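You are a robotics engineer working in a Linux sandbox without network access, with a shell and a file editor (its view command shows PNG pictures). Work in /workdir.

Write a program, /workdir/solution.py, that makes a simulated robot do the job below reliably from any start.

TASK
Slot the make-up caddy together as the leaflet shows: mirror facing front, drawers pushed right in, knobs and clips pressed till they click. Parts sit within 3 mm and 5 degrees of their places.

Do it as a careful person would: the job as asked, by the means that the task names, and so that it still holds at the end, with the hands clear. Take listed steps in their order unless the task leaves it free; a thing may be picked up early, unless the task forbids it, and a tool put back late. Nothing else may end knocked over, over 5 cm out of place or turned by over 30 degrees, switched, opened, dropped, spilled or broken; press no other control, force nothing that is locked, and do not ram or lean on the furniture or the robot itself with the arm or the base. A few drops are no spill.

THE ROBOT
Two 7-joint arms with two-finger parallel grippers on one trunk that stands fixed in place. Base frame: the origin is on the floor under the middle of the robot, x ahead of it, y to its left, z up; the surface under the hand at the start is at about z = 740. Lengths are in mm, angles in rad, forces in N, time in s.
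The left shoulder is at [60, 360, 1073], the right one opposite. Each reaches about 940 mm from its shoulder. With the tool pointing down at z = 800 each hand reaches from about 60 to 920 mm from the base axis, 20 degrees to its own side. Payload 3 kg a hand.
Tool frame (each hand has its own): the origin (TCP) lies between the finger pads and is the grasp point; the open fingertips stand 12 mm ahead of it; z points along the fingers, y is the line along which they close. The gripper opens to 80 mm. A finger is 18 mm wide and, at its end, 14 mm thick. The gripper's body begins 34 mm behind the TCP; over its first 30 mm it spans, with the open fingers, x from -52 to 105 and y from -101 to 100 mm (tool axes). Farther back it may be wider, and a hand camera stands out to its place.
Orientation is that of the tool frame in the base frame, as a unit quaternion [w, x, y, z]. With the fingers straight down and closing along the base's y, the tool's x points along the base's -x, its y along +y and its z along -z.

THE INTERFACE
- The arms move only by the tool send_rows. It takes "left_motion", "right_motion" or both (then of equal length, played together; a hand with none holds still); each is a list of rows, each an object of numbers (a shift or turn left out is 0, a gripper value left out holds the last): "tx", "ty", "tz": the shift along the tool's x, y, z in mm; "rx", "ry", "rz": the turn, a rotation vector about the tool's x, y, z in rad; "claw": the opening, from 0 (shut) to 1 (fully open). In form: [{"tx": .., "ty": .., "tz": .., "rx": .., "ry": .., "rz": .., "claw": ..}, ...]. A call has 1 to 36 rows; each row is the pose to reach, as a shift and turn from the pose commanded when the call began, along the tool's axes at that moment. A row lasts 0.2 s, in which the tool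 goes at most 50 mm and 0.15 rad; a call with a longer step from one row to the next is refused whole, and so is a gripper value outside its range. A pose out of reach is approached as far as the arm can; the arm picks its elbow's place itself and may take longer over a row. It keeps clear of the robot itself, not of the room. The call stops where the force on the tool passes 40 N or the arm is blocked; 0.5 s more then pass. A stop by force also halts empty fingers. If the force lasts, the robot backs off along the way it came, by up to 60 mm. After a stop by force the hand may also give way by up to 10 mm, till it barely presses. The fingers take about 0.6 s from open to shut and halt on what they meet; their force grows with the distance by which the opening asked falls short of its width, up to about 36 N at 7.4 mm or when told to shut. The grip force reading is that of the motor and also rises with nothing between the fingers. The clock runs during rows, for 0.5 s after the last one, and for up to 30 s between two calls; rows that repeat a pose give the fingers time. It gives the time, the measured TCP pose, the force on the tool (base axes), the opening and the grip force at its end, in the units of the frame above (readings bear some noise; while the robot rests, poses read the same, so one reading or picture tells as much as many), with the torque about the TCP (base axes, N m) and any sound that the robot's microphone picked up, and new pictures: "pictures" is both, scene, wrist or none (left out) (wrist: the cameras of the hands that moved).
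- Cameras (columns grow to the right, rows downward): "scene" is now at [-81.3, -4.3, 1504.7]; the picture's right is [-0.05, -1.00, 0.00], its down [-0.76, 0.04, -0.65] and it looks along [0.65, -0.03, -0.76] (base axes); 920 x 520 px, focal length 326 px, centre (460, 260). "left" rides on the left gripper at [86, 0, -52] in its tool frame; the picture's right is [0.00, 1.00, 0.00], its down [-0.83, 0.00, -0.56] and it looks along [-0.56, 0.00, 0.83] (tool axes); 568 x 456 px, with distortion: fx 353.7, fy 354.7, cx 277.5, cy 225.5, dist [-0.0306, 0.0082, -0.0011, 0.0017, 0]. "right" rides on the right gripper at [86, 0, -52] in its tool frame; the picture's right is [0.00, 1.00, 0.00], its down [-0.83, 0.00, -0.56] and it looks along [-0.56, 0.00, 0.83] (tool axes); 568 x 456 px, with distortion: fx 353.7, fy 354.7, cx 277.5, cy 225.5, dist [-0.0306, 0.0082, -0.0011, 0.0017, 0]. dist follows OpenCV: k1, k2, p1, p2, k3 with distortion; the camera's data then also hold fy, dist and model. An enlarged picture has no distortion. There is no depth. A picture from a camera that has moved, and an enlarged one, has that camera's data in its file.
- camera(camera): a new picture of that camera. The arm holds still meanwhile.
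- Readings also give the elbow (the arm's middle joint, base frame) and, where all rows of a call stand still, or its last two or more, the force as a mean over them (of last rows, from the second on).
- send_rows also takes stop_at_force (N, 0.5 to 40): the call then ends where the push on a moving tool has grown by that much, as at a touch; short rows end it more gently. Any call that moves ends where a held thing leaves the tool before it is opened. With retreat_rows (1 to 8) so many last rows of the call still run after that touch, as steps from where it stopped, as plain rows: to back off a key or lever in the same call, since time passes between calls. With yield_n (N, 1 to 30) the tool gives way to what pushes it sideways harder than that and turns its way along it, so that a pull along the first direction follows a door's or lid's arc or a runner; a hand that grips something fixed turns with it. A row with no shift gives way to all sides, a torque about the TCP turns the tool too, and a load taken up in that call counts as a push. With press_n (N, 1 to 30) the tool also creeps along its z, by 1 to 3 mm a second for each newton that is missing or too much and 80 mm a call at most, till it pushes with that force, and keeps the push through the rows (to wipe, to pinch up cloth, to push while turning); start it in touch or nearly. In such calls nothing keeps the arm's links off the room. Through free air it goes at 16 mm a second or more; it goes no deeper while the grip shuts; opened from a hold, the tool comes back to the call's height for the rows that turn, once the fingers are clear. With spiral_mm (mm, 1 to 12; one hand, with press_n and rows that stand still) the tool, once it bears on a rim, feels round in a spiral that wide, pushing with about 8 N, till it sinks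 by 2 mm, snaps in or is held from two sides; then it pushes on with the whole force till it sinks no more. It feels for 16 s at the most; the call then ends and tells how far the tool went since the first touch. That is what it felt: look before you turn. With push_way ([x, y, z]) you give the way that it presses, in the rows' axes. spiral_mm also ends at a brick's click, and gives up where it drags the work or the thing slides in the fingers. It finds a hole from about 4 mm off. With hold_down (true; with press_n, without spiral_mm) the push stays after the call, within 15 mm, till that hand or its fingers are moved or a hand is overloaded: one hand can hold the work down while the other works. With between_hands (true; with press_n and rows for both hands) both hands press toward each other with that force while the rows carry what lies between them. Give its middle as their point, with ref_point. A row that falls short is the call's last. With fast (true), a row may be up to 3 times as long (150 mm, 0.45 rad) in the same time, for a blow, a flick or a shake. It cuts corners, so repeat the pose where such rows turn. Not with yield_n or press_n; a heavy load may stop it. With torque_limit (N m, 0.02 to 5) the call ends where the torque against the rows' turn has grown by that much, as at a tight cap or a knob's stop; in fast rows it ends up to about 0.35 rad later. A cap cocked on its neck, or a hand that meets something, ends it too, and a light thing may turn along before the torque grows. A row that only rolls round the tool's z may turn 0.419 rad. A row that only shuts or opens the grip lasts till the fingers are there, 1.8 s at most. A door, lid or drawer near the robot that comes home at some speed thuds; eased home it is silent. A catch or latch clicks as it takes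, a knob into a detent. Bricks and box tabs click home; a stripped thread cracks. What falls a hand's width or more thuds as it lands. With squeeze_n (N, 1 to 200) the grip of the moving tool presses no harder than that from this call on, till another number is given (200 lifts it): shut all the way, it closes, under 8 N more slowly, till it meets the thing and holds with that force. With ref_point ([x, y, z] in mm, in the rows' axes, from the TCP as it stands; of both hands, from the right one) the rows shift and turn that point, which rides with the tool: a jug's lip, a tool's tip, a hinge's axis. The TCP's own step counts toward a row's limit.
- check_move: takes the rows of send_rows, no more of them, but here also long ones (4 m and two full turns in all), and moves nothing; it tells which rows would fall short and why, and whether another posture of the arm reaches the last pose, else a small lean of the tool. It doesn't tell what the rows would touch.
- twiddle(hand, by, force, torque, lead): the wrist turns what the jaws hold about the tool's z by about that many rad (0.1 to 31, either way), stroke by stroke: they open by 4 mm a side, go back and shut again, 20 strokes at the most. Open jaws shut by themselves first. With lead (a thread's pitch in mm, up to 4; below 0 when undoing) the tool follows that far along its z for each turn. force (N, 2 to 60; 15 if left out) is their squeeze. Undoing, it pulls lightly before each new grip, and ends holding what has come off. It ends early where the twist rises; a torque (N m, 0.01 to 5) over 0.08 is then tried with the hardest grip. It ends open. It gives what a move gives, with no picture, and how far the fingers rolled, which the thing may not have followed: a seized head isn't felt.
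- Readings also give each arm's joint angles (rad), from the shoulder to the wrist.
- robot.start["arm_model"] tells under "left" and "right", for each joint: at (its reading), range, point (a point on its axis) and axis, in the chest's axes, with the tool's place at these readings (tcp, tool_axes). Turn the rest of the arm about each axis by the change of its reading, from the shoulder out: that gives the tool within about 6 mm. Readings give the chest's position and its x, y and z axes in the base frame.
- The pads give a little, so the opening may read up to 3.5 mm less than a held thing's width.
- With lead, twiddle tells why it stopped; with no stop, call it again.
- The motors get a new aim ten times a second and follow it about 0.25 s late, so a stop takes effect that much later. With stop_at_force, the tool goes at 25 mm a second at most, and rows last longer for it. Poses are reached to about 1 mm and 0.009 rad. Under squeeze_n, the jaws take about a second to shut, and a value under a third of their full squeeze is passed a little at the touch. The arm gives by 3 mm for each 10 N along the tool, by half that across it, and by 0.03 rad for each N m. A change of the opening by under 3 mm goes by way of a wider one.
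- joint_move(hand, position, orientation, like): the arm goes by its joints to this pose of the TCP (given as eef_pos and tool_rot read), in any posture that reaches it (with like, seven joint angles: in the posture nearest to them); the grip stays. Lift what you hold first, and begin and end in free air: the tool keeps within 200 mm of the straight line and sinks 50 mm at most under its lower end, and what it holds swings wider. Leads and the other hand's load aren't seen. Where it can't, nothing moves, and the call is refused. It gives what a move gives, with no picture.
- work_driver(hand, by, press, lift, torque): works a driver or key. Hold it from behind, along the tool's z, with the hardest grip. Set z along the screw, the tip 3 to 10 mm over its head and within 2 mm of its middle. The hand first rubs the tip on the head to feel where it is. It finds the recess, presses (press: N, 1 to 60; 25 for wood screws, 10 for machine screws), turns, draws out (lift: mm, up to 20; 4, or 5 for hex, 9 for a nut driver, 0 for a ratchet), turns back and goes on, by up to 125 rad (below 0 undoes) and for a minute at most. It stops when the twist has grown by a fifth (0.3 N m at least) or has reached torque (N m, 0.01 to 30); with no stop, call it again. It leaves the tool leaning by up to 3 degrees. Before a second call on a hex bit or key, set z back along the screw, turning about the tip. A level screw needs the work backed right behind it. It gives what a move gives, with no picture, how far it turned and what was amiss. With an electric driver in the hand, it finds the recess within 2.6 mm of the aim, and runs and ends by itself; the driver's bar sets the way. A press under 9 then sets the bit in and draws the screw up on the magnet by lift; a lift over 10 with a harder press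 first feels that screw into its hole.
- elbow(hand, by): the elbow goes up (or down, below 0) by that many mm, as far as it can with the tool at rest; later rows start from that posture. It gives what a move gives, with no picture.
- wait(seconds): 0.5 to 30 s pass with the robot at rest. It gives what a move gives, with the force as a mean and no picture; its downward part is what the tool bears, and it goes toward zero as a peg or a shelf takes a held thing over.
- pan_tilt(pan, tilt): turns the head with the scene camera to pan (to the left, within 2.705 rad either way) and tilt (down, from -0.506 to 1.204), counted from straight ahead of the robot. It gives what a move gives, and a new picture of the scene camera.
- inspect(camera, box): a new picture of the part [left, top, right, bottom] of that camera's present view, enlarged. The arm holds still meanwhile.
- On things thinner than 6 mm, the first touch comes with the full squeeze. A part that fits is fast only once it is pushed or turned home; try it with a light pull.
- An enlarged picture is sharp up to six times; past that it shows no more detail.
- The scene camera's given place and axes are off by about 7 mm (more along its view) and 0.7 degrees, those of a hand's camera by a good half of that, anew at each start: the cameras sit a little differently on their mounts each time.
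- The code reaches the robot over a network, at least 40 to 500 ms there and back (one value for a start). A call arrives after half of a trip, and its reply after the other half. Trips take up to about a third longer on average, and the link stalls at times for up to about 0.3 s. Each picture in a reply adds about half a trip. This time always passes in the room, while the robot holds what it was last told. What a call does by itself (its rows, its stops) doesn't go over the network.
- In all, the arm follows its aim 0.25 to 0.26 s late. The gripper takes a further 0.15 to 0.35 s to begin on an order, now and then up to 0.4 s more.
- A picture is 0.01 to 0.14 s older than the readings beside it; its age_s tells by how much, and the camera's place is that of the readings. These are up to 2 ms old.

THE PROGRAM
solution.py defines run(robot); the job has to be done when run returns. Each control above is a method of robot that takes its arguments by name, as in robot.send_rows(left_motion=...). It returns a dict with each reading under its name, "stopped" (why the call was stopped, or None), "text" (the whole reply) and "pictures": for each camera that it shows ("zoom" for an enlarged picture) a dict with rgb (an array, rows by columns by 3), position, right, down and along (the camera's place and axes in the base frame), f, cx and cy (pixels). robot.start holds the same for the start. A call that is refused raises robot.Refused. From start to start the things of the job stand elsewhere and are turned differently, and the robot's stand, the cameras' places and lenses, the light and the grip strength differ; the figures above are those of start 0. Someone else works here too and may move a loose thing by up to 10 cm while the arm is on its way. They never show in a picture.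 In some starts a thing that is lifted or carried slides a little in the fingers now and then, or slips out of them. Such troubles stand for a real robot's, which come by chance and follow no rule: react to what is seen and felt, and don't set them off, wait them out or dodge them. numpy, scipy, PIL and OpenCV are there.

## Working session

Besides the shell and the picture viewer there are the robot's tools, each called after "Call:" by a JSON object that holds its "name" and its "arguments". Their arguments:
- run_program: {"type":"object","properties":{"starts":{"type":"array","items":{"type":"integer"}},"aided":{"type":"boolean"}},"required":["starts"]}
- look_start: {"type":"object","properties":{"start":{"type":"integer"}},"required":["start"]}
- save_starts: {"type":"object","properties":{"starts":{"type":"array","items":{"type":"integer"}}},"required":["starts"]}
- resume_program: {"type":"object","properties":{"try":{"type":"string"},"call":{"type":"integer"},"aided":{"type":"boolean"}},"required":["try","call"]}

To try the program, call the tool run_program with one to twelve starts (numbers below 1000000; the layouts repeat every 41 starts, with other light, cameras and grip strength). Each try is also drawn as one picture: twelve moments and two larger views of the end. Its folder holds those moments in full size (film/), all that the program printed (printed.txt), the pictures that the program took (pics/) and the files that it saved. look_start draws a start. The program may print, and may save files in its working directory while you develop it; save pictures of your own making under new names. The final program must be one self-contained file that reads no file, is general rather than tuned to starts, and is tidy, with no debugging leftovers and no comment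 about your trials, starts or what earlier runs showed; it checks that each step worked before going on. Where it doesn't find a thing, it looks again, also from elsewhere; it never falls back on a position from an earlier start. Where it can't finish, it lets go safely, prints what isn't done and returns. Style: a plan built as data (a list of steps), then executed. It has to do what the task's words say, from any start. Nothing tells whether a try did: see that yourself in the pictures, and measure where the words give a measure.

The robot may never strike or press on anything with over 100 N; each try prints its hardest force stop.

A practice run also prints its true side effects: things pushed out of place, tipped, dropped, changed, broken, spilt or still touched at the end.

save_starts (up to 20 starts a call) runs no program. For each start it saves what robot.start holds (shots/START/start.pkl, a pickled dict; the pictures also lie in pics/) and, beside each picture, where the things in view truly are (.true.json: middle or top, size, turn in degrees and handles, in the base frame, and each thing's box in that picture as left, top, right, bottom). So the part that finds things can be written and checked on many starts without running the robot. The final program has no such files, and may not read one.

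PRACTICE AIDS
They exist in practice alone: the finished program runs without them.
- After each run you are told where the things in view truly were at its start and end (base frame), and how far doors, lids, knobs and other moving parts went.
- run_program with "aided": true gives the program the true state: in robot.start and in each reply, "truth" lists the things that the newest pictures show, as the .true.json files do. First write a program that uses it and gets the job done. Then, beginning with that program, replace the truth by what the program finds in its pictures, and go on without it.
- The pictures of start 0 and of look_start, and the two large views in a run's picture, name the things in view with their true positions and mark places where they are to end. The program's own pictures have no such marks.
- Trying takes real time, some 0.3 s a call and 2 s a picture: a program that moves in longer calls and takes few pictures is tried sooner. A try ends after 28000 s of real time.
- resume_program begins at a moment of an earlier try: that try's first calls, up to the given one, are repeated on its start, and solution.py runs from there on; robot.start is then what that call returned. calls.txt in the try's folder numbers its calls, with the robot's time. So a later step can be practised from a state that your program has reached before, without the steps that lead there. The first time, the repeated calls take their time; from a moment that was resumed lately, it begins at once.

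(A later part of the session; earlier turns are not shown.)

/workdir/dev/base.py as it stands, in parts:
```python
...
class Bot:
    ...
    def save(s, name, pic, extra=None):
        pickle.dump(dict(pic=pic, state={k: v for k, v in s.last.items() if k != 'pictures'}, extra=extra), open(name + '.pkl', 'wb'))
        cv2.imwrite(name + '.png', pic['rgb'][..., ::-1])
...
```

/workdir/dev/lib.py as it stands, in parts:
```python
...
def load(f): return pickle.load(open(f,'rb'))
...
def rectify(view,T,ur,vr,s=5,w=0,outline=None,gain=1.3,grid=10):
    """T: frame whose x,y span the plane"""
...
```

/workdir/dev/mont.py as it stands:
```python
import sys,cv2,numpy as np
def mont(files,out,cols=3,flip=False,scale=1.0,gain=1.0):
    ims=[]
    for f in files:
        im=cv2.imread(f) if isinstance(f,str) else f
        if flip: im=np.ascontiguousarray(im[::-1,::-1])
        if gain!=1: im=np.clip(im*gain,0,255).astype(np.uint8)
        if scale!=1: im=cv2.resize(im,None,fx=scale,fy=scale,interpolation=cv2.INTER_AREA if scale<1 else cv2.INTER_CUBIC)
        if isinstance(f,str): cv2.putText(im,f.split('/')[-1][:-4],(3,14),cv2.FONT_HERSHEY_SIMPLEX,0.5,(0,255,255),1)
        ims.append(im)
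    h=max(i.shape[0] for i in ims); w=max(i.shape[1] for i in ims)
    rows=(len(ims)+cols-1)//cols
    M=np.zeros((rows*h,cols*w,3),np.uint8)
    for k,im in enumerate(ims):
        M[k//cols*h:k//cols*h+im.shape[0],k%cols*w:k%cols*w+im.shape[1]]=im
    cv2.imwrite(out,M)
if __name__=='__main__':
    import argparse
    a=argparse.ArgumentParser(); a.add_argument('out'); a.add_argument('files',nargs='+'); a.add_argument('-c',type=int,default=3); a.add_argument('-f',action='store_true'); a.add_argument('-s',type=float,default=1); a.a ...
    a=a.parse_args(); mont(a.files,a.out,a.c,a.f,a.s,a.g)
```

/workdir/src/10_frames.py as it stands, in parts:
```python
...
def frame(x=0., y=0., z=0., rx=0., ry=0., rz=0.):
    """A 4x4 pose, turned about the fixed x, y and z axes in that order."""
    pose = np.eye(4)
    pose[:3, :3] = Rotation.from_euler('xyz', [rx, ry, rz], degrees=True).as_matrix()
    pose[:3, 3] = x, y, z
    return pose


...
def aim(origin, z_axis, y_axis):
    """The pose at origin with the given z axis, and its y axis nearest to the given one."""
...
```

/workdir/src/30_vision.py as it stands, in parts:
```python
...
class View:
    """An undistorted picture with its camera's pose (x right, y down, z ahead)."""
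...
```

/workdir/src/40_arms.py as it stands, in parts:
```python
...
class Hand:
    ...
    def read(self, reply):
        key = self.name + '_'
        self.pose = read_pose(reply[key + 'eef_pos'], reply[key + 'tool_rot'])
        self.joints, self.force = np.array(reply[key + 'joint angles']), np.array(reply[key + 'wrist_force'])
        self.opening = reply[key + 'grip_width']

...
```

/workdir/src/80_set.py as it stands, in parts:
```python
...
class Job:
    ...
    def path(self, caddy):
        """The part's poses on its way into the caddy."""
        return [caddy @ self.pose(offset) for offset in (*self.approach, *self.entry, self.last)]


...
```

```bash
cd /workdir && sed -n 1,194p src/77_room.py
```

```text
# ---------------------------------------------------------------------- making room

ALL_ROUND = range(0, 360, 15)
TURNS = (0, 45, -45, 90, -90, 135, -135, 180)
KNOB_GRASPS = (grips([(0, 0, 14)], (54, 35), 14, yaw=90, back=6, turns=ALL_ROUND)
               + grips([(0, 0, 13)], (66, 56, 80), 14, yaw=90, back=9, turns=(90, 270)))
CLIP_GRASPS = grips([(0, 0, 16)], (0, 15, -15, 30, -30), 25, yaw=90, turns=(0, 180))
FRONT_LANE = Shape(None, [block(-90, 90, -230, -64, -12, 50)], step=0)      # where the drawers are lined up
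REAR_LANE = Shape(None, [block(-100, 100, 64, 250, 50, 100)], step=0)       # where a hand backs the caddy

FITTINGS = (KNOB, CLIP, CUP)
MOVABLE = (*FITTINGS, DRAWER)


def loose_things(bench):
    return [body for body in bench.scene if body.shape in MOVABLE and not body.parent]


def upset(shape, pose):
    """Whether a thing has to be turned over before it can be set in."""
    return pose[2, 2] < (-.9 if shape is KNOB else .9)


def ways_to_move(bench, thing):
    """Grasps for moving a loose thing, each set with its pose over a spot as it is let go, and as it then lies."""
    spot, level = frame(*thing.middle[:2], min(thing.points[:, 2])), bench.racks[2, 3]
    if upset(thing.shape, thing.pose) and thing.shape is KNOB:
        yield (grips([(0, 0, .5)], (145, 135, 157), 12, yaw=90, back=8, turns=ALL_ROUND),
               frame(z=8, rx=108) @ frame(z=-14.5), frame(y=14.5, z=6.5, ry=88, rz=-90))
    elif upset(thing.shape, thing.pose):
        possible = handles(bench, thing)
        for rest in map(thing.shape.standing, (np.eye(4), frame(rx=90), frame(rx=-90))):
            if rest[2, 2] > thing.pose[2, 2] + .1:
                yield cheapest(roomy(possible, raised(spot @ rest, level - spot[2, 3]), bench.surroundings[:1]), 40), rest, rest
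        return
    if thing.shape is CUP:
        grasps = grips([(0, 0, 96)], (0, 20, -20), 38) + grips([(0, 0, 96)], (0, 20, -20), 48, yaw=90)
    elif thing.shape is DRAWER:
        grasps = (grips([(43.25, 0, 31), (-43.25, 0, 31)], (0, 20, -20), 3.5, yaw=90)
                  + grips([(0, 48.25, 31)], (0, 20, -20), 3.5))
    else:
        grasps = []
        for yaw in range(0, 180, 15):
            width = np.ptp(place(inv(spot @ frame(rz=yaw)), thing.points)[:, 1])
            height = max(np.ptp(thing.points[:, 2]) * (thing.pose[2, 3] > level + 20), 15)
            spots = [place(frame(rz=yaw), (aside, 0, height)) for aside in (0, 3, -3)]
            for grasp in grips(spots, (0, 15, -15, 30, -30), width, yaw):
                pose = raised(grasp.pose, 5 * np.linalg.norm(grasp.pose[:2, 2]))
                grasps.append(replace(grasp, pose=inv(thing.pose) @ spot @ pose, cost=grasp.cost + width / 8 - 1.5,
                                      leeway=width - 8))
    yield grasps, inv(spot) @ thing.pose, inv(spot) @ thing.pose


def hemmed_in(bench, job, part, margin):
    """Whether the part is a drawer that would come that near to a loose thing as it is lined up."""
    first, second, *_ = job.path(bench['base'].pose)
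    poses = np.array([first, *between(first, second, 6)])
    loose = [body for body in loose_things(bench) if body.name != part.name]
    return part.shape is DRAWER and room_for(DRAWER.skin, poses, loose, 10).min() < margin


def merit(bench, job, part=None):
    """How well the job's part, or a twin of it, can be taken and set in as things stand, and by which hand."""
    part, path = part or bench[job.part], job.path(bench['base'].pose)
    if hemmed_in(bench, job, part, 6):
        return -np.inf, ''
    return max((best_grasp(bench, getattr(bench, hand), part, job.grasps, path)[0], hand) for hand in job.hands)


def finished(bench, site):
    """The bench as it will be with the boards and drawers in the caddy at the site."""
    future = bench.imagined({'base': site})
    future.things.update({name: Body(name, bench[name].shape, job.home, future['base'])
                          for name, job in bench.jobs.items() if bench[name].shape not in FITTINGS})
    return future


def free_spots(bench, hand, thing, site):
    """Places on the table that suit the hand and have room all round, the best first."""
    others = [body for body in {*bench.scene, *finished(bench, site).scene} if body.name != thing.name]
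    others += [Body('lane', lane, site) for lane in (FRONT_LANE, REAR_LANE)[:1 + (thing.shape is CUP)]]
    spots = twist([(x, hand.side * y, bench.racks[2, 3], 0, 0, 0) for x in range(390, 740, 20) for y in range(40, 400, 20)])
    spots = spots[bench.work_area(spots[:, :3, 3] + [-60, hand.side * (60 if hand.side > 0 else 130), 0])]
    room = np.minimum(room_for(np.array([[0, 0, 8.]]), spots, others, 200) - thing.shape.size / 2 + 75,
                      room_for(np.array([[0, 0, 80.]]), spots, others, 200))
    wish = (450, hand.side * (300 if hand.name in bench.jobs[thing.name].hands else 100))
    cost = np.linalg.norm(spots[:, :2, 3] - wish, axis=1) + 8 * np.maximum(115 - room, 0)
    for _ in range(4):
        spot = spots[cost.argmin()]
        yield spot
        cost[np.linalg.norm(spots[:, :3, 3] - spot[:3, 3], axis=1) < 60] = np.inf


def moves(bench, thing, site):
    """Ways to put a loose thing elsewhere: hand, grasps, its pose as it is let go and as it then lies."""
    hands = sorted(bench.hands, key=lambda hand: hand.name not in bench.jobs[thing.name].hands)
    for (grasps, *poses), hand in itertools.product(ways_to_move(bench, thing), hands):
        taking = best_grasp(bench, hand, thing, grasps, [thing.pose])[0]
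        if np.isfinite(taking):
            for spot, turn in itertools.product(free_spots(bench, hand, thing, site), TURNS):
                goal, lying = (spot @ frame(rz=turn) @ pose for pose in poses)
                if best_grasp(bench, hand, thing, grasps, [raised(goal, 40), goal])[0] > min(taking - 1, -4):
                    yield hand, grasps, goal, lying


def set_aside(bench, thing, site, job=None):
    """Puts a loose thing where it is good to take, and out of the way of the caddy and of that job.
    Tells whether there was a way to."""
    future, best = finished(bench, site), None
    for hand, grasps, goal, lying in moves(bench, thing, site):
        if job and job.part != thing.name and np.isinf(merit(bench.imagined({thing.name: lying}), job)[0]):
            continue
        if merit(future.imagined({thing.name: lying}), bench.jobs[thing.name])[0] > AWKWARD:
            best = hand, grasps, goal
            break
        if not best and np.any(np.greater(gap(goal, thing.pose), 70)):
            best = hand, grasps, goal
        if best and upset(thing.shape, lying):
            break
    if best:
        hand, grasps, goal = best
        take(bench, hand, thing, grasps, [raised(goal, 40), goal])
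        put_down(bench, hand, goal)
    return bool(best)


def put_down(bench, hand, goal):
    """Puts the load on the table, and looks how it has come to lie."""
    thing, tool = hand.load, goal @ inv(hand.load.local)
    bench.travel(hand, raised(tool, 40))
    hand.line(raised(tool, 15))
    hand.line(tool, pace=2, stop_at_force=4)
    let_go(hand, None)
    bench.examine(thing, thing.pose)
    if not thing.known:
        bench.locate([thing], goal[:3, 3], 120)


def lay_down(bench, hand):
    """Puts the load on a free spot: in a pose of rest if the grip allows, or else as near to one as it can."""
    part = hand.load
    spots = [spot @ frame(rz=turn) for spot in free_spots(bench, hand, part, bench['base'].pose) for turn in TURNS]
    for attitude in [*part.shape.rests, *(frame(rx=roll) @ DOWN @ part.local for roll in (45, -45, 0))]:
        goals = np.array(spots) @ part.shape.standing(attitude)
        tools = goals @ inv(part.local)
        joints, awkward = hand.arm.solve(tools)
        awkward[hand.clearance(raised(tools, 1.5), joints, bench.obstacles(hand), 3, hand.grasp.opening) < 1.2] = np.inf
        for k in np.argsort(awkward)[:min(np.isfinite(awkward).sum(), 4)]:
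            try:
                bench.travel(hand, raised(tools[k], 40))
            except NoWay:
                continue
            return put_down(bench, hand, goals[k])
    raise Trouble(f'there is no place to lay the {part.name} down')


def clear_site(bench, turned):
    """Sets aside what lies on the caddy's site, or could not be taken from beside the finished caddy."""
    site = bench['base'].pose if turned else choose_site(bench, movable=MOVABLE)
    for thing in loose_things(bench):
        near = room_for(BASE_RIM, site[None], [thing], 80)[0] < (75 if thing.shape is CUP else 20)
        near |= turned and REAR_LANE.nearness(place(inv(site), thing.points), 20).min() < 20
        small = thing.shape in (KNOB, CLIP) and thing.middle[2] < bench.racks[2, 3] + 20
        if near or small and merit(finished(bench, site), bench.jobs[thing.name])[0] < AWKWARD:
            set_aside(bench, thing, site)


def make_room(bench, job):
    """Sees to it that the job's part can be taken as the job wants, and returns the hand for that, or None.
    Of loose parts that are alike, the one that is best to take gets the job's name."""
    part = bench[job.part]
    for attempt in range(4):
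        loose = sorted(loose_things(bench), key=lambda body: np.linalg.norm(body.middle - part.middle))
        twins = [body for body in loose if body.shape is part.shape] if part in loose else [part]
        (rating, hand), best = max(((merit(bench, job, twin), twin) for twin in twins), key=lambda rated: rated[0])
        if np.isfinite(rating):
            part.local, best.local = best.local, part.local
            if rating > AWKWARD or attempt or part not in loose or not set_aside(bench, part, bench['base'].pose):
                return getattr(bench, hand)
            continue
        in_the_way = (body for body in loose if body is part or np.isfinite(merit(bench.imagined({body.name: None}), job)[0]))
        if not any(set_aside(bench, body, bench['base'].pose, job) for body in in_the_way):
            break
    return None


def open_way(bench, part):
    """Shifts on a free way by which a lying part gets into the open, the best first. Chance has a small say,
    so that a shift which has not helped is not made over and over."""
    others = [body for body in bench.obstacles(bench.left, [part]) if body.name != 'table']
    points, level = part.points - part.middle, bench.racks[2, 3]
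    rated, dice = [], np.random.default_rng(int(1000 * part.middle[0]))
```

```bash
cd /workdir && grep -n -B3 -A22 "^WORK_AREA\|^SURROUNDINGS\|^RACKS" src/20_shapes.py | head -90; grep -n "work_area" src/*.py; ls shots | sort -n | tr '\n' ' '; cat dev/dry.py | head -120
```

```text
362-
363-# The racks are screwed down together. Their frame lies on the table under the back board,
364-# with x away from the robot. Each rack is listed with the parts that stand in it.
365:RACKS = [
366-    ('wall rack', rack(134, 160), frame(-215, 250), [
367-        ('right post wall', RIGHT_POST_WALL, frame(0, -63, 13.5)), ('left post wall', LEFT_POST_WALL, frame(0, -21, 13.5)),
368-        ('right side wall', SIDE_WALL, frame(0, 21, 13.5)), ('left side wall', SIDE_WALL, frame(0, 63, 13.5))]),
369-    ('pocket rack', rack(126, 194), frame(-47, 267), [
370-        ('right pocket front', POCKET_FRONT, frame(-45, -48, 13.5, rz=-90)),
371-        ('left pocket front', POCKET_FRONT, frame(-45, 48, 13.5, rz=90)),
372-        ('right divider', DIVIDER, frame(0, -48, 13.5, rz=-90)), ('left divider', DIVIDER, frame(0, 48, 13.5, rz=90)),
373-        ('mirror', MIRROR, frame(44, 0, 6, rz=-90))]),
374-    ('back rack', rack(80, 270), frame(-22, 0), [('back board', BACK_BOARD, frame(22, 0, 6, rz=-90))]),
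375-    ('stand', STAND, frame(-67, -284), [])]
376-
377-# What the hands keep away from, in the racks' frame.
378:SURROUNDINGS = [
379-    ('table', block(-580, 400, -490, 1500, -60, 0)),
380-    ('room wall', block(-900, 600, -700, -478, -700, 1200)),
381-    ('leaflet', Prism([(24, 0), (400, 0), (400, 260), (173, 260)], -1200, 260, pose=UPRIGHT)),
382-    ('other things', block(-330, 400, 545, 1500, 0, 90))]
383:WORK_AREA = (-575, 20), (-485, 520)
src/50_bench.py:183:    def work_area(self, points):
src/50_bench.py:208:        return seek(group, views, others, spot, radius, self.work_area, hint) if views else (0., None)
src/75_turn.py:34:        if bench.work_area(poses[:, :3, 3] - [130, 0, 0]).all():
src/77_room.py:85:    spots = spots[bench.work_area(spots[:, :3, 3] + [-60, hand.side * (60 if hand.side > 0 else 130), 0])]
src/77_room.py:199:        blocked = (room < min(room[0], 1) - .7) | ~bench.work_area(poses[:, :3, 3] - [part.shape.size / 2 + 30, 0, 0])
0 1 2 3 4 5 6 7 8 9 10 11 12 13 14 15 16 17 18 19 20 21 22 23 24 25 26 27 28 29 """kinematic dry run with perfect perception: python dev/dry.py starts..."""
import sys,os
os.environ['OMP_NUM_THREADS']=os.environ['OPENBLAS_NUM_THREADS']='1'
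exec(open('/workdir/dev/lib.py').read())
import traceback,builtins
V='-v' in sys.argv
class Fake:
    class Refused(Exception): pass
    def __init__(s,start):
        s.start=start; s.state={k:v for k,v in start.items() if k not in('pictures',)}; s.n=0; s.worst={}
    def put(s,h,pose,q):
        s.state[h+'_eef_pos']=pose[:3,3]; s.state[h+'_tool_rot']=np.roll(Rotation.from_matrix(pose[:3,:3]).as_quat(),1); s.state[h+'_joint angles']=q
    def reply(s): s.n+=1; return dict(s.state,stopped=None,text='click',heard='snap',clock=s.n)
    def joint_move(s,hand,position,orientation,like):
        s.put(hand,read_pose(position,orientation),like); return s.reply()
    def wait(s,seconds): return s.reply()
    def send_rows(s,**k):
        for h in('left','right'):
            rows=k.get(h+'_motion')
            if not rows: continue
            H=getattr(B,h); P=H.pose@twist([[r.get(a,0)*f for a,f in zip(('tx','ty','tz','rx','ry','rz'),[1]*3+[180/np.pi]*3)] for r in rows])
            (q,),(aw,)=H.arm.follow(np.array([[H.pose,*P]]),H.joints[None]); q,aw=q[1:],aw[1:]
            if np.isinf(aw).any() or abs(np.diff(np.r_[H.joints[None],q],axis=0)).max()>1.2: note(f'{h} rows infeasible at {P[-1][:3,3]} jump {abs(np.diff(np.r_[H.joints[None],q],axis=0)).max(0)}')
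            if 'tx' in rows[0]:
                c=H.clearance(P,q,H.other.bodies(),20).min()
                if c<10: note(f'{h} near other arm {c:.0f}')
                load,H.load=H.load,None
                for b in B.scene+B.surroundings:
                    if b is load or (s.label=='turn the base to the hands' and load): continue
                    c=H.clearance(P,q,[b],3).min()
                    if c<.5 and not(H.opening<1): note(f'{h} hand touches {b.name} {c:.1f}')
                H.load=load
            s.put(h,P[-1],q[-1])
            if 'claw' in rows[-1]:
                w=rows[-1]['claw']*80
                if w==0 and GR[0] and GR[0].width and sys._getframe(4).f_code.co_name=='close_on': w=GR[0].width-.5
                s.state[h+'_grip_width']=w
        return s.reply()
def note(m):
    if (R.label,m[:28]) not in NOTES: NOTES.add((R.label,m[:28])); builtins.print('   !',R.label,':',m)
GR=[None]; _bg=best_grasp
def best_grasp(bench,hand,part,*a):
    t=time.time(); m,g=_bg(bench,hand,part,*a); GR[0]=g
    if V or 'between' in R.label or (g and (m<-6 or part.name=='back board') and sys._getframe(1).f_code.co_name=='grip'): builtins.print(f'     {hand.name} {part.name} {m:.1f} {time.time()-t:.1f}s',g and f'{g.pose[:3,3]} z {g.pose[:3,2]} x {g.pose[:3,0]} turn {g.turn} lean {g.lean}')
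    if (not g or m<-6.5) and W and (sys._getframe(1).f_code.co_name=='grip' or sys._getframe(3).f_code.co_name=='make_room' or sys._getframe(1).f_code.co_name=='reach_for'): why(bench,hand,part,*a)
    return m,g
W='-w' in sys.argv
def why(bench,hand,part,grasps,later,along=()):
    out=[]
    for g in grasps:
        poses=np.array([backed(g.seat(part)@g.pose,d) for d in(70,25,0)]+[p@g.pose for p in later]+[backed(later[-1]@g.pose,30)])
        q,aw=[np.concatenate(r,1)[0] for r in zip(*map(hand.arm.follow,[poses[None,:3],poses[None,3:]]))]; bad=[]
        for b in bench.obstacles(hand,[part]):
            c=hand.clearance(poses,q,[b],5,g.opening)
            if c.min()<2.5: bad.append((round(c.min(),1),b.name,int(c.argmin())))
        out.append((np.isinf(aw).any()*100-min([b[0] for b in bad]+[3]),f'        {g.pose[:3,3]} z {g.pose[:3,2]} x {g.pose[:3,0]} t{g.turn} l{g.lean} aw {aw.max():.1f}@{aw.argmax()} '+' '.join(f'{n}@{k}:{c:.1f}' for c,n,k in sorted(bad)[:4])))
    builtins.print('      why',part.name); [builtins.print(o[1]) for o in sorted(out)[:6]]
_fw=Bench.free_way
def fw(self,hand,goal,posture):
    r=_fw(self,hand,goal,posture); obstacles=self.obstacles(hand)+hand.other.bodies()
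    if r is None and '-n' in sys.argv:
        q=np.linspace(hand.joints,posture,20); P=hand.arm.forward(q)[0]
        builtins.print('      no way',hand.name,hand.pose[:3,3],'->',goal[:3,3],goal[:3,2],hand.joints,posture,[(b.name,hand.clearance(P,q,[b],30).round().tolist()) for b in obstacles if hand.clearance(P,q,[b],30).min()<24])
    return r
Bench.free_way=fw
def fake_locate(self,bodies,spot,radius=0,closely=True):
    for b in bodies:
        if b.shape is KNOB and b.pose[2,2]>-.9: z=b.pose[:3,2]; b.pose=frame(*b.pose[:2,3],740,rz=np.degrees(np.arctan2(z[1],z[0])))@frame(z=6.5,ry=88)
Bench.locate=fake_locate
Bench.examine=lambda self,b,pose: fake_locate(self,[b],0)
_sa=set_aside
def set_aside(bench,thing,site,*job):
    a=thing.middle; t=time.time(); r=_sa(bench,thing,site,*job); builtins.print('     aside',R.label,':',thing.name,a,'->',thing.middle,r,f'{time.time()-t:.0f}s'); return r
def fit(gs,views,scene):
    for g in gs: g.support=1.
    return 1.
refine=fit
track=way_round=lambda *a: 1.
def _pic(s,p):
    v=Body('view',None,s.pose@s.camera.mount); v.edges_of=lambda *a: (np.zeros((99,3)),None)
    v.mask=lambda c: None; v.project=lambda p: (p,0); v.unhidden=lambda p,sc: ~hidden_from(v.pose[:3,3],p,sc)
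    def look_up(m,p):
        first=('jut',R) not in FIRST; FIRST.add(('jut',R))
        if first: builtins.print('     shelf view',s.name,len(p),place(inv(B['base'].pose),v.pose[:3,3]).round())
        return np.full(len(p),first)
    v.look_up=look_up; return v
Hand.picture=_pic
if not V: print=lambda *a: None
def fake_survey(bench,n):
    dice=np.random.default_rng(n)
    t=json.load(open(f'/workdir/shots/{n%30}/pics/000_scene.true.json')); t=t['things'] if isinstance(t,dict) else t
    get=lambda name:[x for x in t if x['name']==name]
    for h in(bench.left,bench.right): h.line(raised(h.pose,max(1070-h.pose[2,3],1))); bench.park(h)
    for name,shape,_,parts in RACKS:
        bench.things[name]=Body(name,shape); bench.things.update({p:Body(p,f,pose,bench[name]) for p,f,pose in parts})
    set_racks(bench,frame(*get('long back board')[0]['centre'][:2],740))
    bench.things.update({name:Body(name,shape) for name,shape in {**LARGE_THINGS,**SMALL_THINGS}.items()})
    at=lambda x,z,d=0: frame(*x['centre'][:2],z,rz=x['yaw']+d)
    bench['base'].pose=at(get('caddy base')[0],752,0)
    if n>=30: bench['base'].pose=bench['base'].pose@frame(rz=180)
    for nm,x in zip(('lower drawer','upper drawer'),get('small drawer')): bench[nm].pose=at(x,740)
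    bench['cup'].pose=at(get('brush cup')[0],740); bench['shelf'].pose=at(get('drawer shelf')[0],756); bench['window board'].pose=at(get('window board')[0],756)
    bench['upper knob'].pose=bench.racks@frame(-45.5,-25,22); bench['lower knob'].pose=bench.racks@frame(-45.5,25,22)
    todo=[('left clip',frame()),('right clip',frame())]+[[],[('lower knob',frame(z=6.5,ry=88))],[('lower knob',frame(z=16,rx=180))]][n%3]
    for nm,rest in todo:
        bench[nm].local=None
        while 1:
            p=bench.racks@frame(dice.uniform(-200,-75),dice.uniform(-160,150),rz=dice.uniform(0,360))@rest
            if room_for(bench[nm].shape.skin,p[None],bench.scene,20)[0]>GAP: break
        bench[nm].pose=p
GAP=12
for st in PLAN:
    if st[1] is mount: st[2].force=.01
_mis=misplacement; FIRST=set()
def misplacement(bench,part,views):
    if (part.name,R) not in FIRST and '-p' in sys.argv and [st for st in PLAN if st[0]==part.name][0][2].pushes and 'drawer' not in part.name: FIRST.add((part.name,R)); part.local=raised(bench.jobs[part.name].home,3)
    return _mis(bench,part,views)
_po=post_observer
def post_observer(bench,hand,points,poses):
    _po(bench,hand,points,poses)
```

```bash
cd /workdir && python - <<'E'
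from PIL import Image
import glob,os,json
fs=sorted(glob.glob('runs/040_start33/pics/*.png'),key=lambda f:int(os.path.basename(f).split('_')[0]))
sel=[f for f in fs if 985<=int(os.path.basename(f).split('_')[0])<=1050]
print([os.path.basename(f) for f in sel])
W=Image.new('RGB',(1600,1200))
from PIL import ImageDraw
for i,f in enumerate(sel[:20]):
    im=Image.open(f).convert('RGB'); im.thumbnail((320,300)); ImageDraw.Draw(im).text((3,3),os.path.basename(f),fill=(255,255,0)); W.paste(im,(320*(i%5),300*(i//5)))
W.save('/tmp/m33.png')
E
```

```text
['986_zoom.png', '987_zoom.png', '988_zoom.png', '994_zoom.png', '1006_zoom.png', '1007_zoom.png', '1008_zoom.png', '1010_zoom.png', '1011_zoom.png', '1012_zoom.png', '1023_zoom.png', '1024_zoom.png', '1025_zoom.png', '1039_zoom.png', '1044_zoom.png', '1050_zoom.png']
```

View /tmp/m33.png

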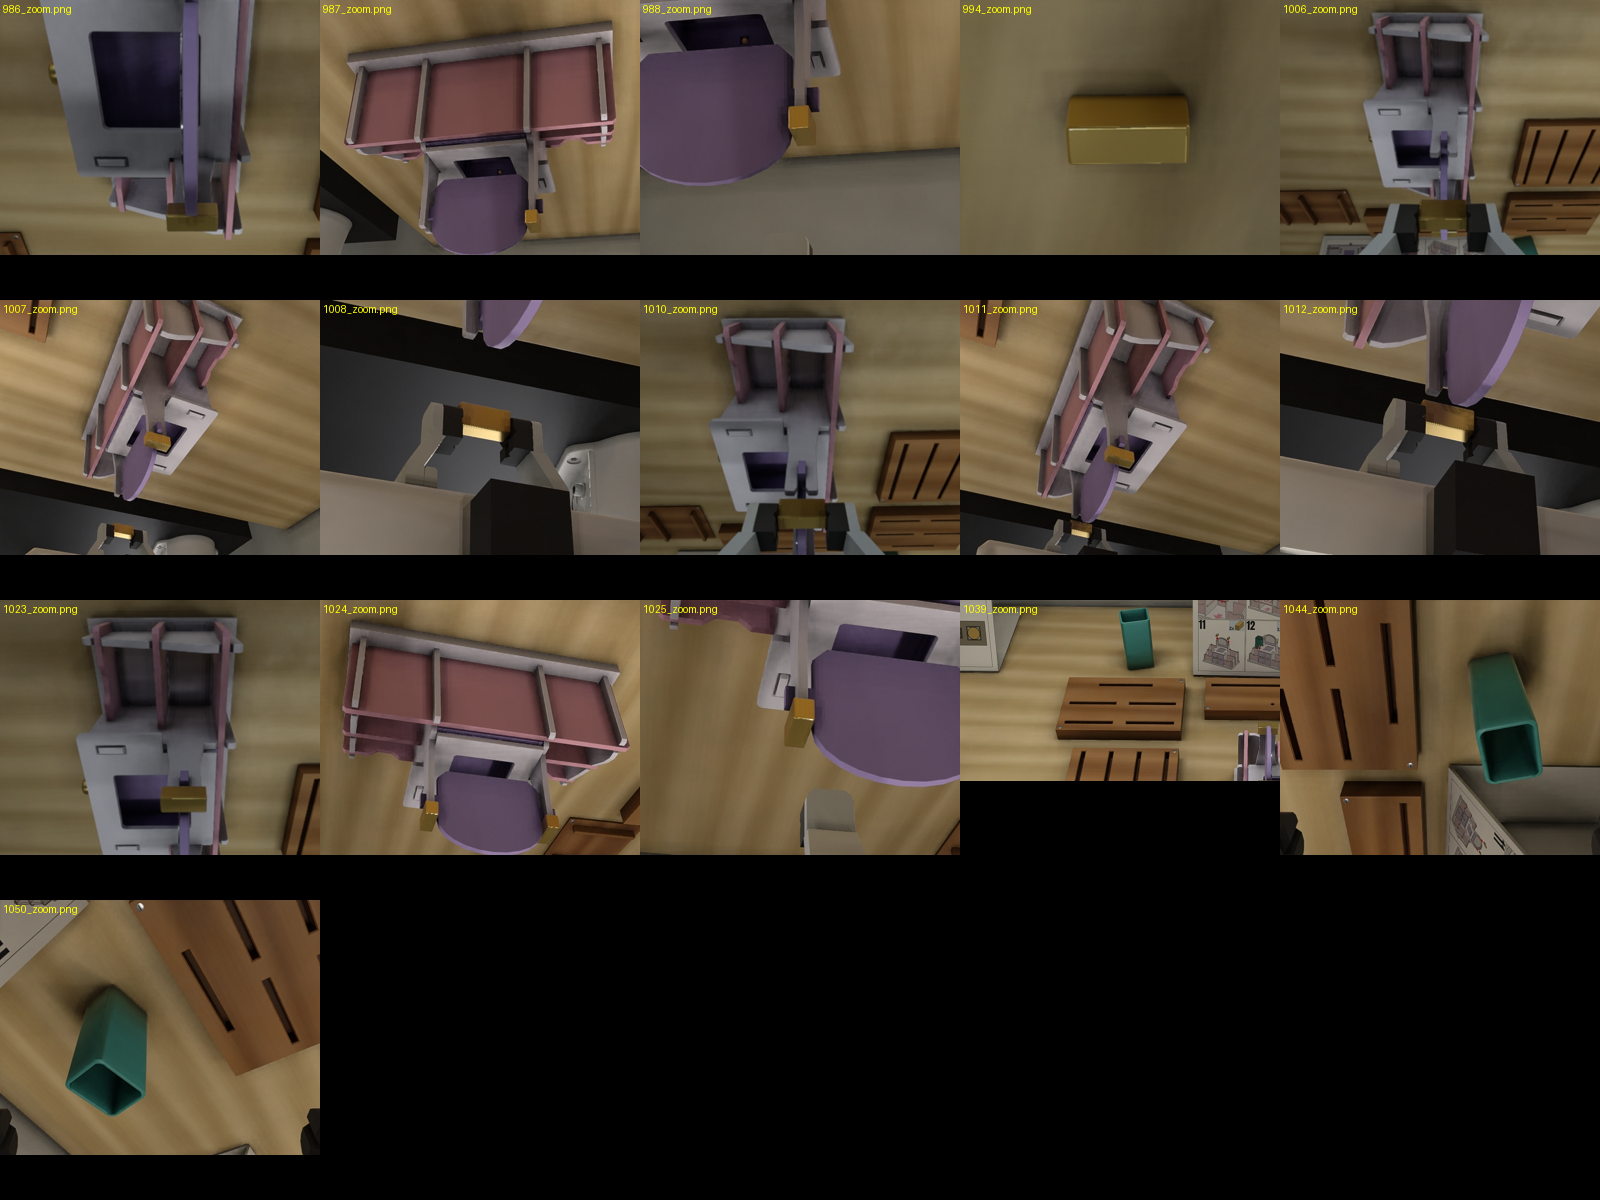

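Call:
{"name": "save_starts", "arguments": {"starts": [30,31,32,33,34,35,36,37,38,39]}}

```text
shots/30: start.pkl, pics/000_scene.true.json, pics/000_right.true.json, pics/000_left.true.json
shots/31: start.pkl, pics/000_scene.true.json, pics/000_right.true.json, pics/000_left.true.json
shots/32: start.pkl, pics/000_scene.true.json, pics/000_right.true.json, pics/000_left.true.json
shots/33: start.pkl, pics/000_scene.true.json, pics/000_right.true.json, pics/000_left.true.json
shots/34: start.pkl, pics/000_scene.true.json, pics/000_right.true.json, pics/000_left.true.json
shots/35: start.pkl, pics/000_scene.true.json, pics/000_right.true.json, pics/000_left.true.json
shots/36: start.pkl, pics/000_scene.true.json, pics/000_right.true.json, pics/000_left.true.json
shots/37: start.pkl, pics/000_scene.true.json, pics/000_right.true.json, pics/000_left.true.json
shots/38: start.pkl, pics/000_scene.true.json, pics/000_right.true.json, pics/000_left.true.json
shots/39: start.pkl, pics/000_scene.true.json, pics/000_right.true.json, pics/000_left.true.json
```

```bash
cd /workdir && cat dev/lib.py | head -60; sed -n 120,200p dev/dry.py; grep -n "^UPRIGHT" src/*.py; grep -n "surroundings\|'leaflet'" src/*.py; grep -n -A8 "^CUP" src/20_shapes.py
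```

```text
import glob,sys,pickle,time,json
import numpy as np,cv2
sys.path.insert(0,'/workdir/dev')
from mont import mont
for _f in sorted(glob.glob('/workdir/src/[0-9]*.py')):
    exec(compile(open(_f).read(),_f,'exec'))
def load(f): return pickle.load(open(f,'rb'))
def overlay(view,bodies,scene,scale=2,flip=True,gain=1.2):
    im=cv2.resize(np.clip(view.rgb[...,::-1]*gain,0,255).astype(np.uint8),None,fx=scale,fy=scale,interpolation=cv2.INTER_CUBIC)
    P,D=view.edges_of(bodies,scene)
    if len(P):
        px,d,n=view.across(P,D); off,cl=view.nearest_edge(px,n,1.5)
        ok=(cl>.3)&(abs(off)<2*np.hypot(.4,.15*view.focal/d))
        for p,o in zip(px,ok):
            cv2.circle(im,tuple(np.int32(((p+.5)*scale-.5)*16)),int(8*scale),(0,255,0) if o else (0,0,255),-1,cv2.LINE_AA,4)
    return np.ascontiguousarray(im[::-1,::-1]) if flip and view.pose[2,1]>0 else im
def oldview(f,h,cal=True):
    import meas
    d=load('/workdir/runs/'+f+'.pkl'); p=meas.L0(f,h) if cal else d['pic']
    T=aim(p['position'],p['along'],p['down']); v=View(p,T); v.state=d['state']; v.extra=d['extra']; return v
def toolpose(st,h):
    T=np.eye(4); q=st[h+'_tool_rot']; T[:3,:3]=Rotation.from_quat([*q[1:],q[0]]).as_matrix(); T[:3,3]=st[h+'_eef_pos']; return T
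np.set_printoptions(precision=2,suppress=True,linewidth=170)
def rectify(view,T,ur,vr,s=5,w=0,outline=None,gain=1.3,grid=10):
    """T: frame whose x,y span the plane"""
    u=np.arange(ur[0],ur[1],1/s); v=np.arange(vr[1],vr[0],-1/s)
    U,V=np.meshgrid(u,v); px=view.project(place(T,np.stack([U,V,U*0+w],-1)))[0].astype('f')
    im=np.clip(cv2.remap(np.ascontiguousarray(view.rgb[...,::-1]),px,None,cv2.INTER_CUBIC)*gain,0,255).astype(np.uint8)
    ov=im.copy()
    if grid:
        for a in np.arange(np.ceil(ur[0]/grid)*grid,ur[1],grid):
            c=int(round((a-ur[0])*s)); cv2.line(ov,(c,0),(c,im.shape[0]),(255,255,0),1); cv2.putText(im,f'{a:g}',(c+1,10),0,0.35,(0,255,255),1)
        for a in np.arange(np.ceil(vr[0]/grid)*grid,vr[1],grid):
            c=int(round((vr[1]-a)*s)); cv2.line(ov,(0,c),(im.shape[1],c),(255,255,0),1); cv2.putText(im,f'{a:g}',(0,c-1),0,0.35,(0,255,255),1)
        im=cv2.addWeighted(im,.85,ov,.15,0)
    for loop in outline or []:
        p=np.c_[(loop[:,0]-ur[0])*s,(vr[1]-loop[:,1])*s]
        cv2.polylines(im,[np.int32(p*16)],True,(0,255,0),1,cv2.LINE_AA,4)
    return im
    _po(bench,hand,points,poses)
    if '-o' in sys.argv:
        e=(hand.other.pose@hand.other.camera.mount)[:3,3]-points.mean(0); sl=np.degrees(np.arcsin(unit(e)[2]))
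        if sl>55: builtins.print('     steep observer',R.label,len(poses),e.round())
def begin(n):
    global R,B,NOTES
    R=Fake(load(f'/workdir/shots/{n%30}/start.pkl')); R.label='survey'; NOTES=set(); B=Bench(R,JOBS); fake_survey(B,n)
for n in [int(a) for a in sys.argv[1:] if a[0]!='-']:
    t0=time.time(); begin(n)
    builtins.print('== start',n)
    for label,action,*args in PLAN[1:]:
        R.label=label
        if V: builtins.print('  ',label,f'{time.time()-t0:.0f}s')
        try: action(B,*args)
        except Trouble as e:
            builtins.print('   TROUBLE',label,':',e)
            for h in(B.left,B.right): h.load=None; h.busy=False; R.put(h.name,B.parking(h),h.arm.solve(B.parking(h))[0][0]); h.read(R.state); h.aimed=h.pose
            if action is mount: B[args[0].part].parent=B['base']; B[args[0].part].local=args[0].home
    builtins.print('   site',untwist(B['base'].pose)[[0,1,5]],'calls',R.n,f'{time.time()-t0:.0f}s',flush=True)
src/20_shapes.py:151:UPRIGHT = frame(rx=90)      # lays an outline into the x-z plane; its z is then the part's -y
src/20_shapes.py:381:    ('leaflet', Prism([(24, 0), (400, 0), (400, 260), (173, 260)], -1200, 260, pose=UPRIGHT)),
src/50_bench.py:17:        self.things, self.surroundings = {}, []
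src/50_bench.py:41:                for body in self.scene + self.surroundings if body is not hand.load and body not in ignore]
src/50_bench.py:206:        others = [thing for thing in self.scene + self.surroundings[1:] if thing not in group]
src/60_survey.py:19:    bench.surroundings = [Body(name, Shape(None, [solid], step=0), pose) for name, solid in SURROUNDINGS]
src/77_room.py:36:                yield cheapest(roomy(possible, raised(spot @ rest, level - spot[2, 3]), bench.surroundings[:1]), 40), rest, rest
351:CUP_MOUTH = rounded(-21.7, 21.7, -16.7, 16.7, 4)
352:CUP = Shape('teal', [Prism(rounded(-24, 24, -19, 19, 6), 1.5, 99.5), Prism(rounded(-21, 21, -16, 16, 3), 0, 1.5)],
353-            [frame(), frame(z=19, rx=90), frame(z=24, ry=90)], marking(CUP_MOUTH, 99.5), 'x')
354:CUP_BERTH = Shape(None, [block(-36, 36, -31, 31, 0, 112)], step=0)      # the cup tips easily
355-
356-
357-def rack(length, width):
358-    return Shape('brown', [block(-length / 2, length / 2, -width / 2, width / 2, 0, 22)], step=8)
359-
360-
361-STAND = Shape('brown', [block(-54, 54, -123, 123, 0, 3)], step=8)
362-
```

```bash
cd /workdir && cat > dev/t60.py <<'E'
exec(open('/workdir/dev/lib.py').read())
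ims=[]
for n in range(40):
    t=json.load(open(f'/workdir/shots/{n}/pics/000_scene.true.json')); t=t['things'] if isinstance(t,dict) else t
    get=lambda name:[x for x in t if x['name']==name]
    r=np.array(get('long back board')[0]['centre'][:2])
    print(n,r,'cup',[np.array(x['centre'][:2])-r for x in get('brush cup')], sorted({x['name'] for x in t}-{'caddy base','sloping side wall','left post wall','right post wall','pocket front','pocket divider','arched mirror','long back board','drawer shelf','window board','small drawer','brush cup'}))
    if n in (0,3,7,12,20,25,30,31,33,35,36,38):
        p=load(f'/workdir/shots/{n}/start.pkl')['pictures']['scene']; v=View(p,aim(p['position'],p['along'],p['down']))
        ims.append(rectify(v,frame(*r,740,rz=-90),(-900,400),(-150,450),s=.6,grid=100))
cv2.imwrite('/tmp/l.png',np.vstack([np.hstack(ims[i:i+2]) for i in range(0,8,2)]))
cv2.imwrite('/tmp/l2.png',np.vstack([np.hstack(ims[i:i+2]) for i in range(8,12,2)]))
E
python dev/t60.py
```

```text
0 [793. -75.] cup [array([-91., 459.])] []
1 [843. -75.] cup [array([-232.,  396.])] []
2 [ 793. -125.] cup [array([-290.,  422.])] []
3 [ 793. -175.] cup [array([-247.,  452.])] []
4 [ 793. -175.] cup [array([-331.,  410.])] []
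5 [ 793. -125.] cup [array([-19., 387.])] []
6 [793. -75.] cup [array([-262.,  427.])] []
7 [843. -75.] cup [array([-281.,  393.])] []
8 [793. -75.] cup [array([-246.,  375.])] []
9 [793. -75.] cup [array([-389.,  197.])] []
10 [793. -75.] cup [array([-412.,  357.])] []
11 [793. -75.] cup [array([-72., 469.])] []
12 [793. -75.] cup [array([-112.,  421.])] []
13 [793. -75.] cup [array([-106.,    9.])] []
14 [793. -75.] cup [array([-452.,  318.])] []
15 [793. -75.] cup [array([-53., 415.])] []
16 [793. -75.] cup [array([-384.,  271.])] []
17 [793. -75.] cup [array([-381.,  369.])] []
18 [793. -75.] cup [array([-70., 408.])] []
19 [ 793. -175.] cup [array([-173.,  435.])] []
20 [ 843. -125.] cup [array([-430.,  272.])] []
21 [843. -75.] cup [array([-389.,  342.])] []
22 [ 793. -125.] cup [array([-109.,  422.])] []
23 [793. -75.] cup [array([-197.,  368.])] []
24 [793. -75.] cup [array([-23., 457.])] []
25 [ 793. -175.] cup [array([-392.,  380.])] []
26 [793. -75.] cup [array([-366.,  363.])] []
27 [793. -75.] cup [array([-199.,  425.])] []
28 [ 793. -175.] cup [array([-168.,  450.])] []
29 [ 793. -175.] cup [array([-247.,  392.])] []
30 [843. -75.] cup [array([-43., 455.])] []
31 [793. -75.] cup [array([-353.,  421.])] []
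32 [843. -75.] cup [array([-161.,  387.])] []
33 [793. -75.] cup [array([ 78., 236.])] []
34 [793. -75.] cup [array([-407.,  428.])] []
35 [843. -75.] cup [array([-284.,  386.])] []
36 [ 793. -175.] cup [array([-256.,  366.])] []
37 [ 793. -175.] cup [array([-190.,  453.])] []
38 [ 793. -125.] cup [array([-257.,  461.])] []
39 [793. -75.] cup [array([-106.,  397.])] []
```

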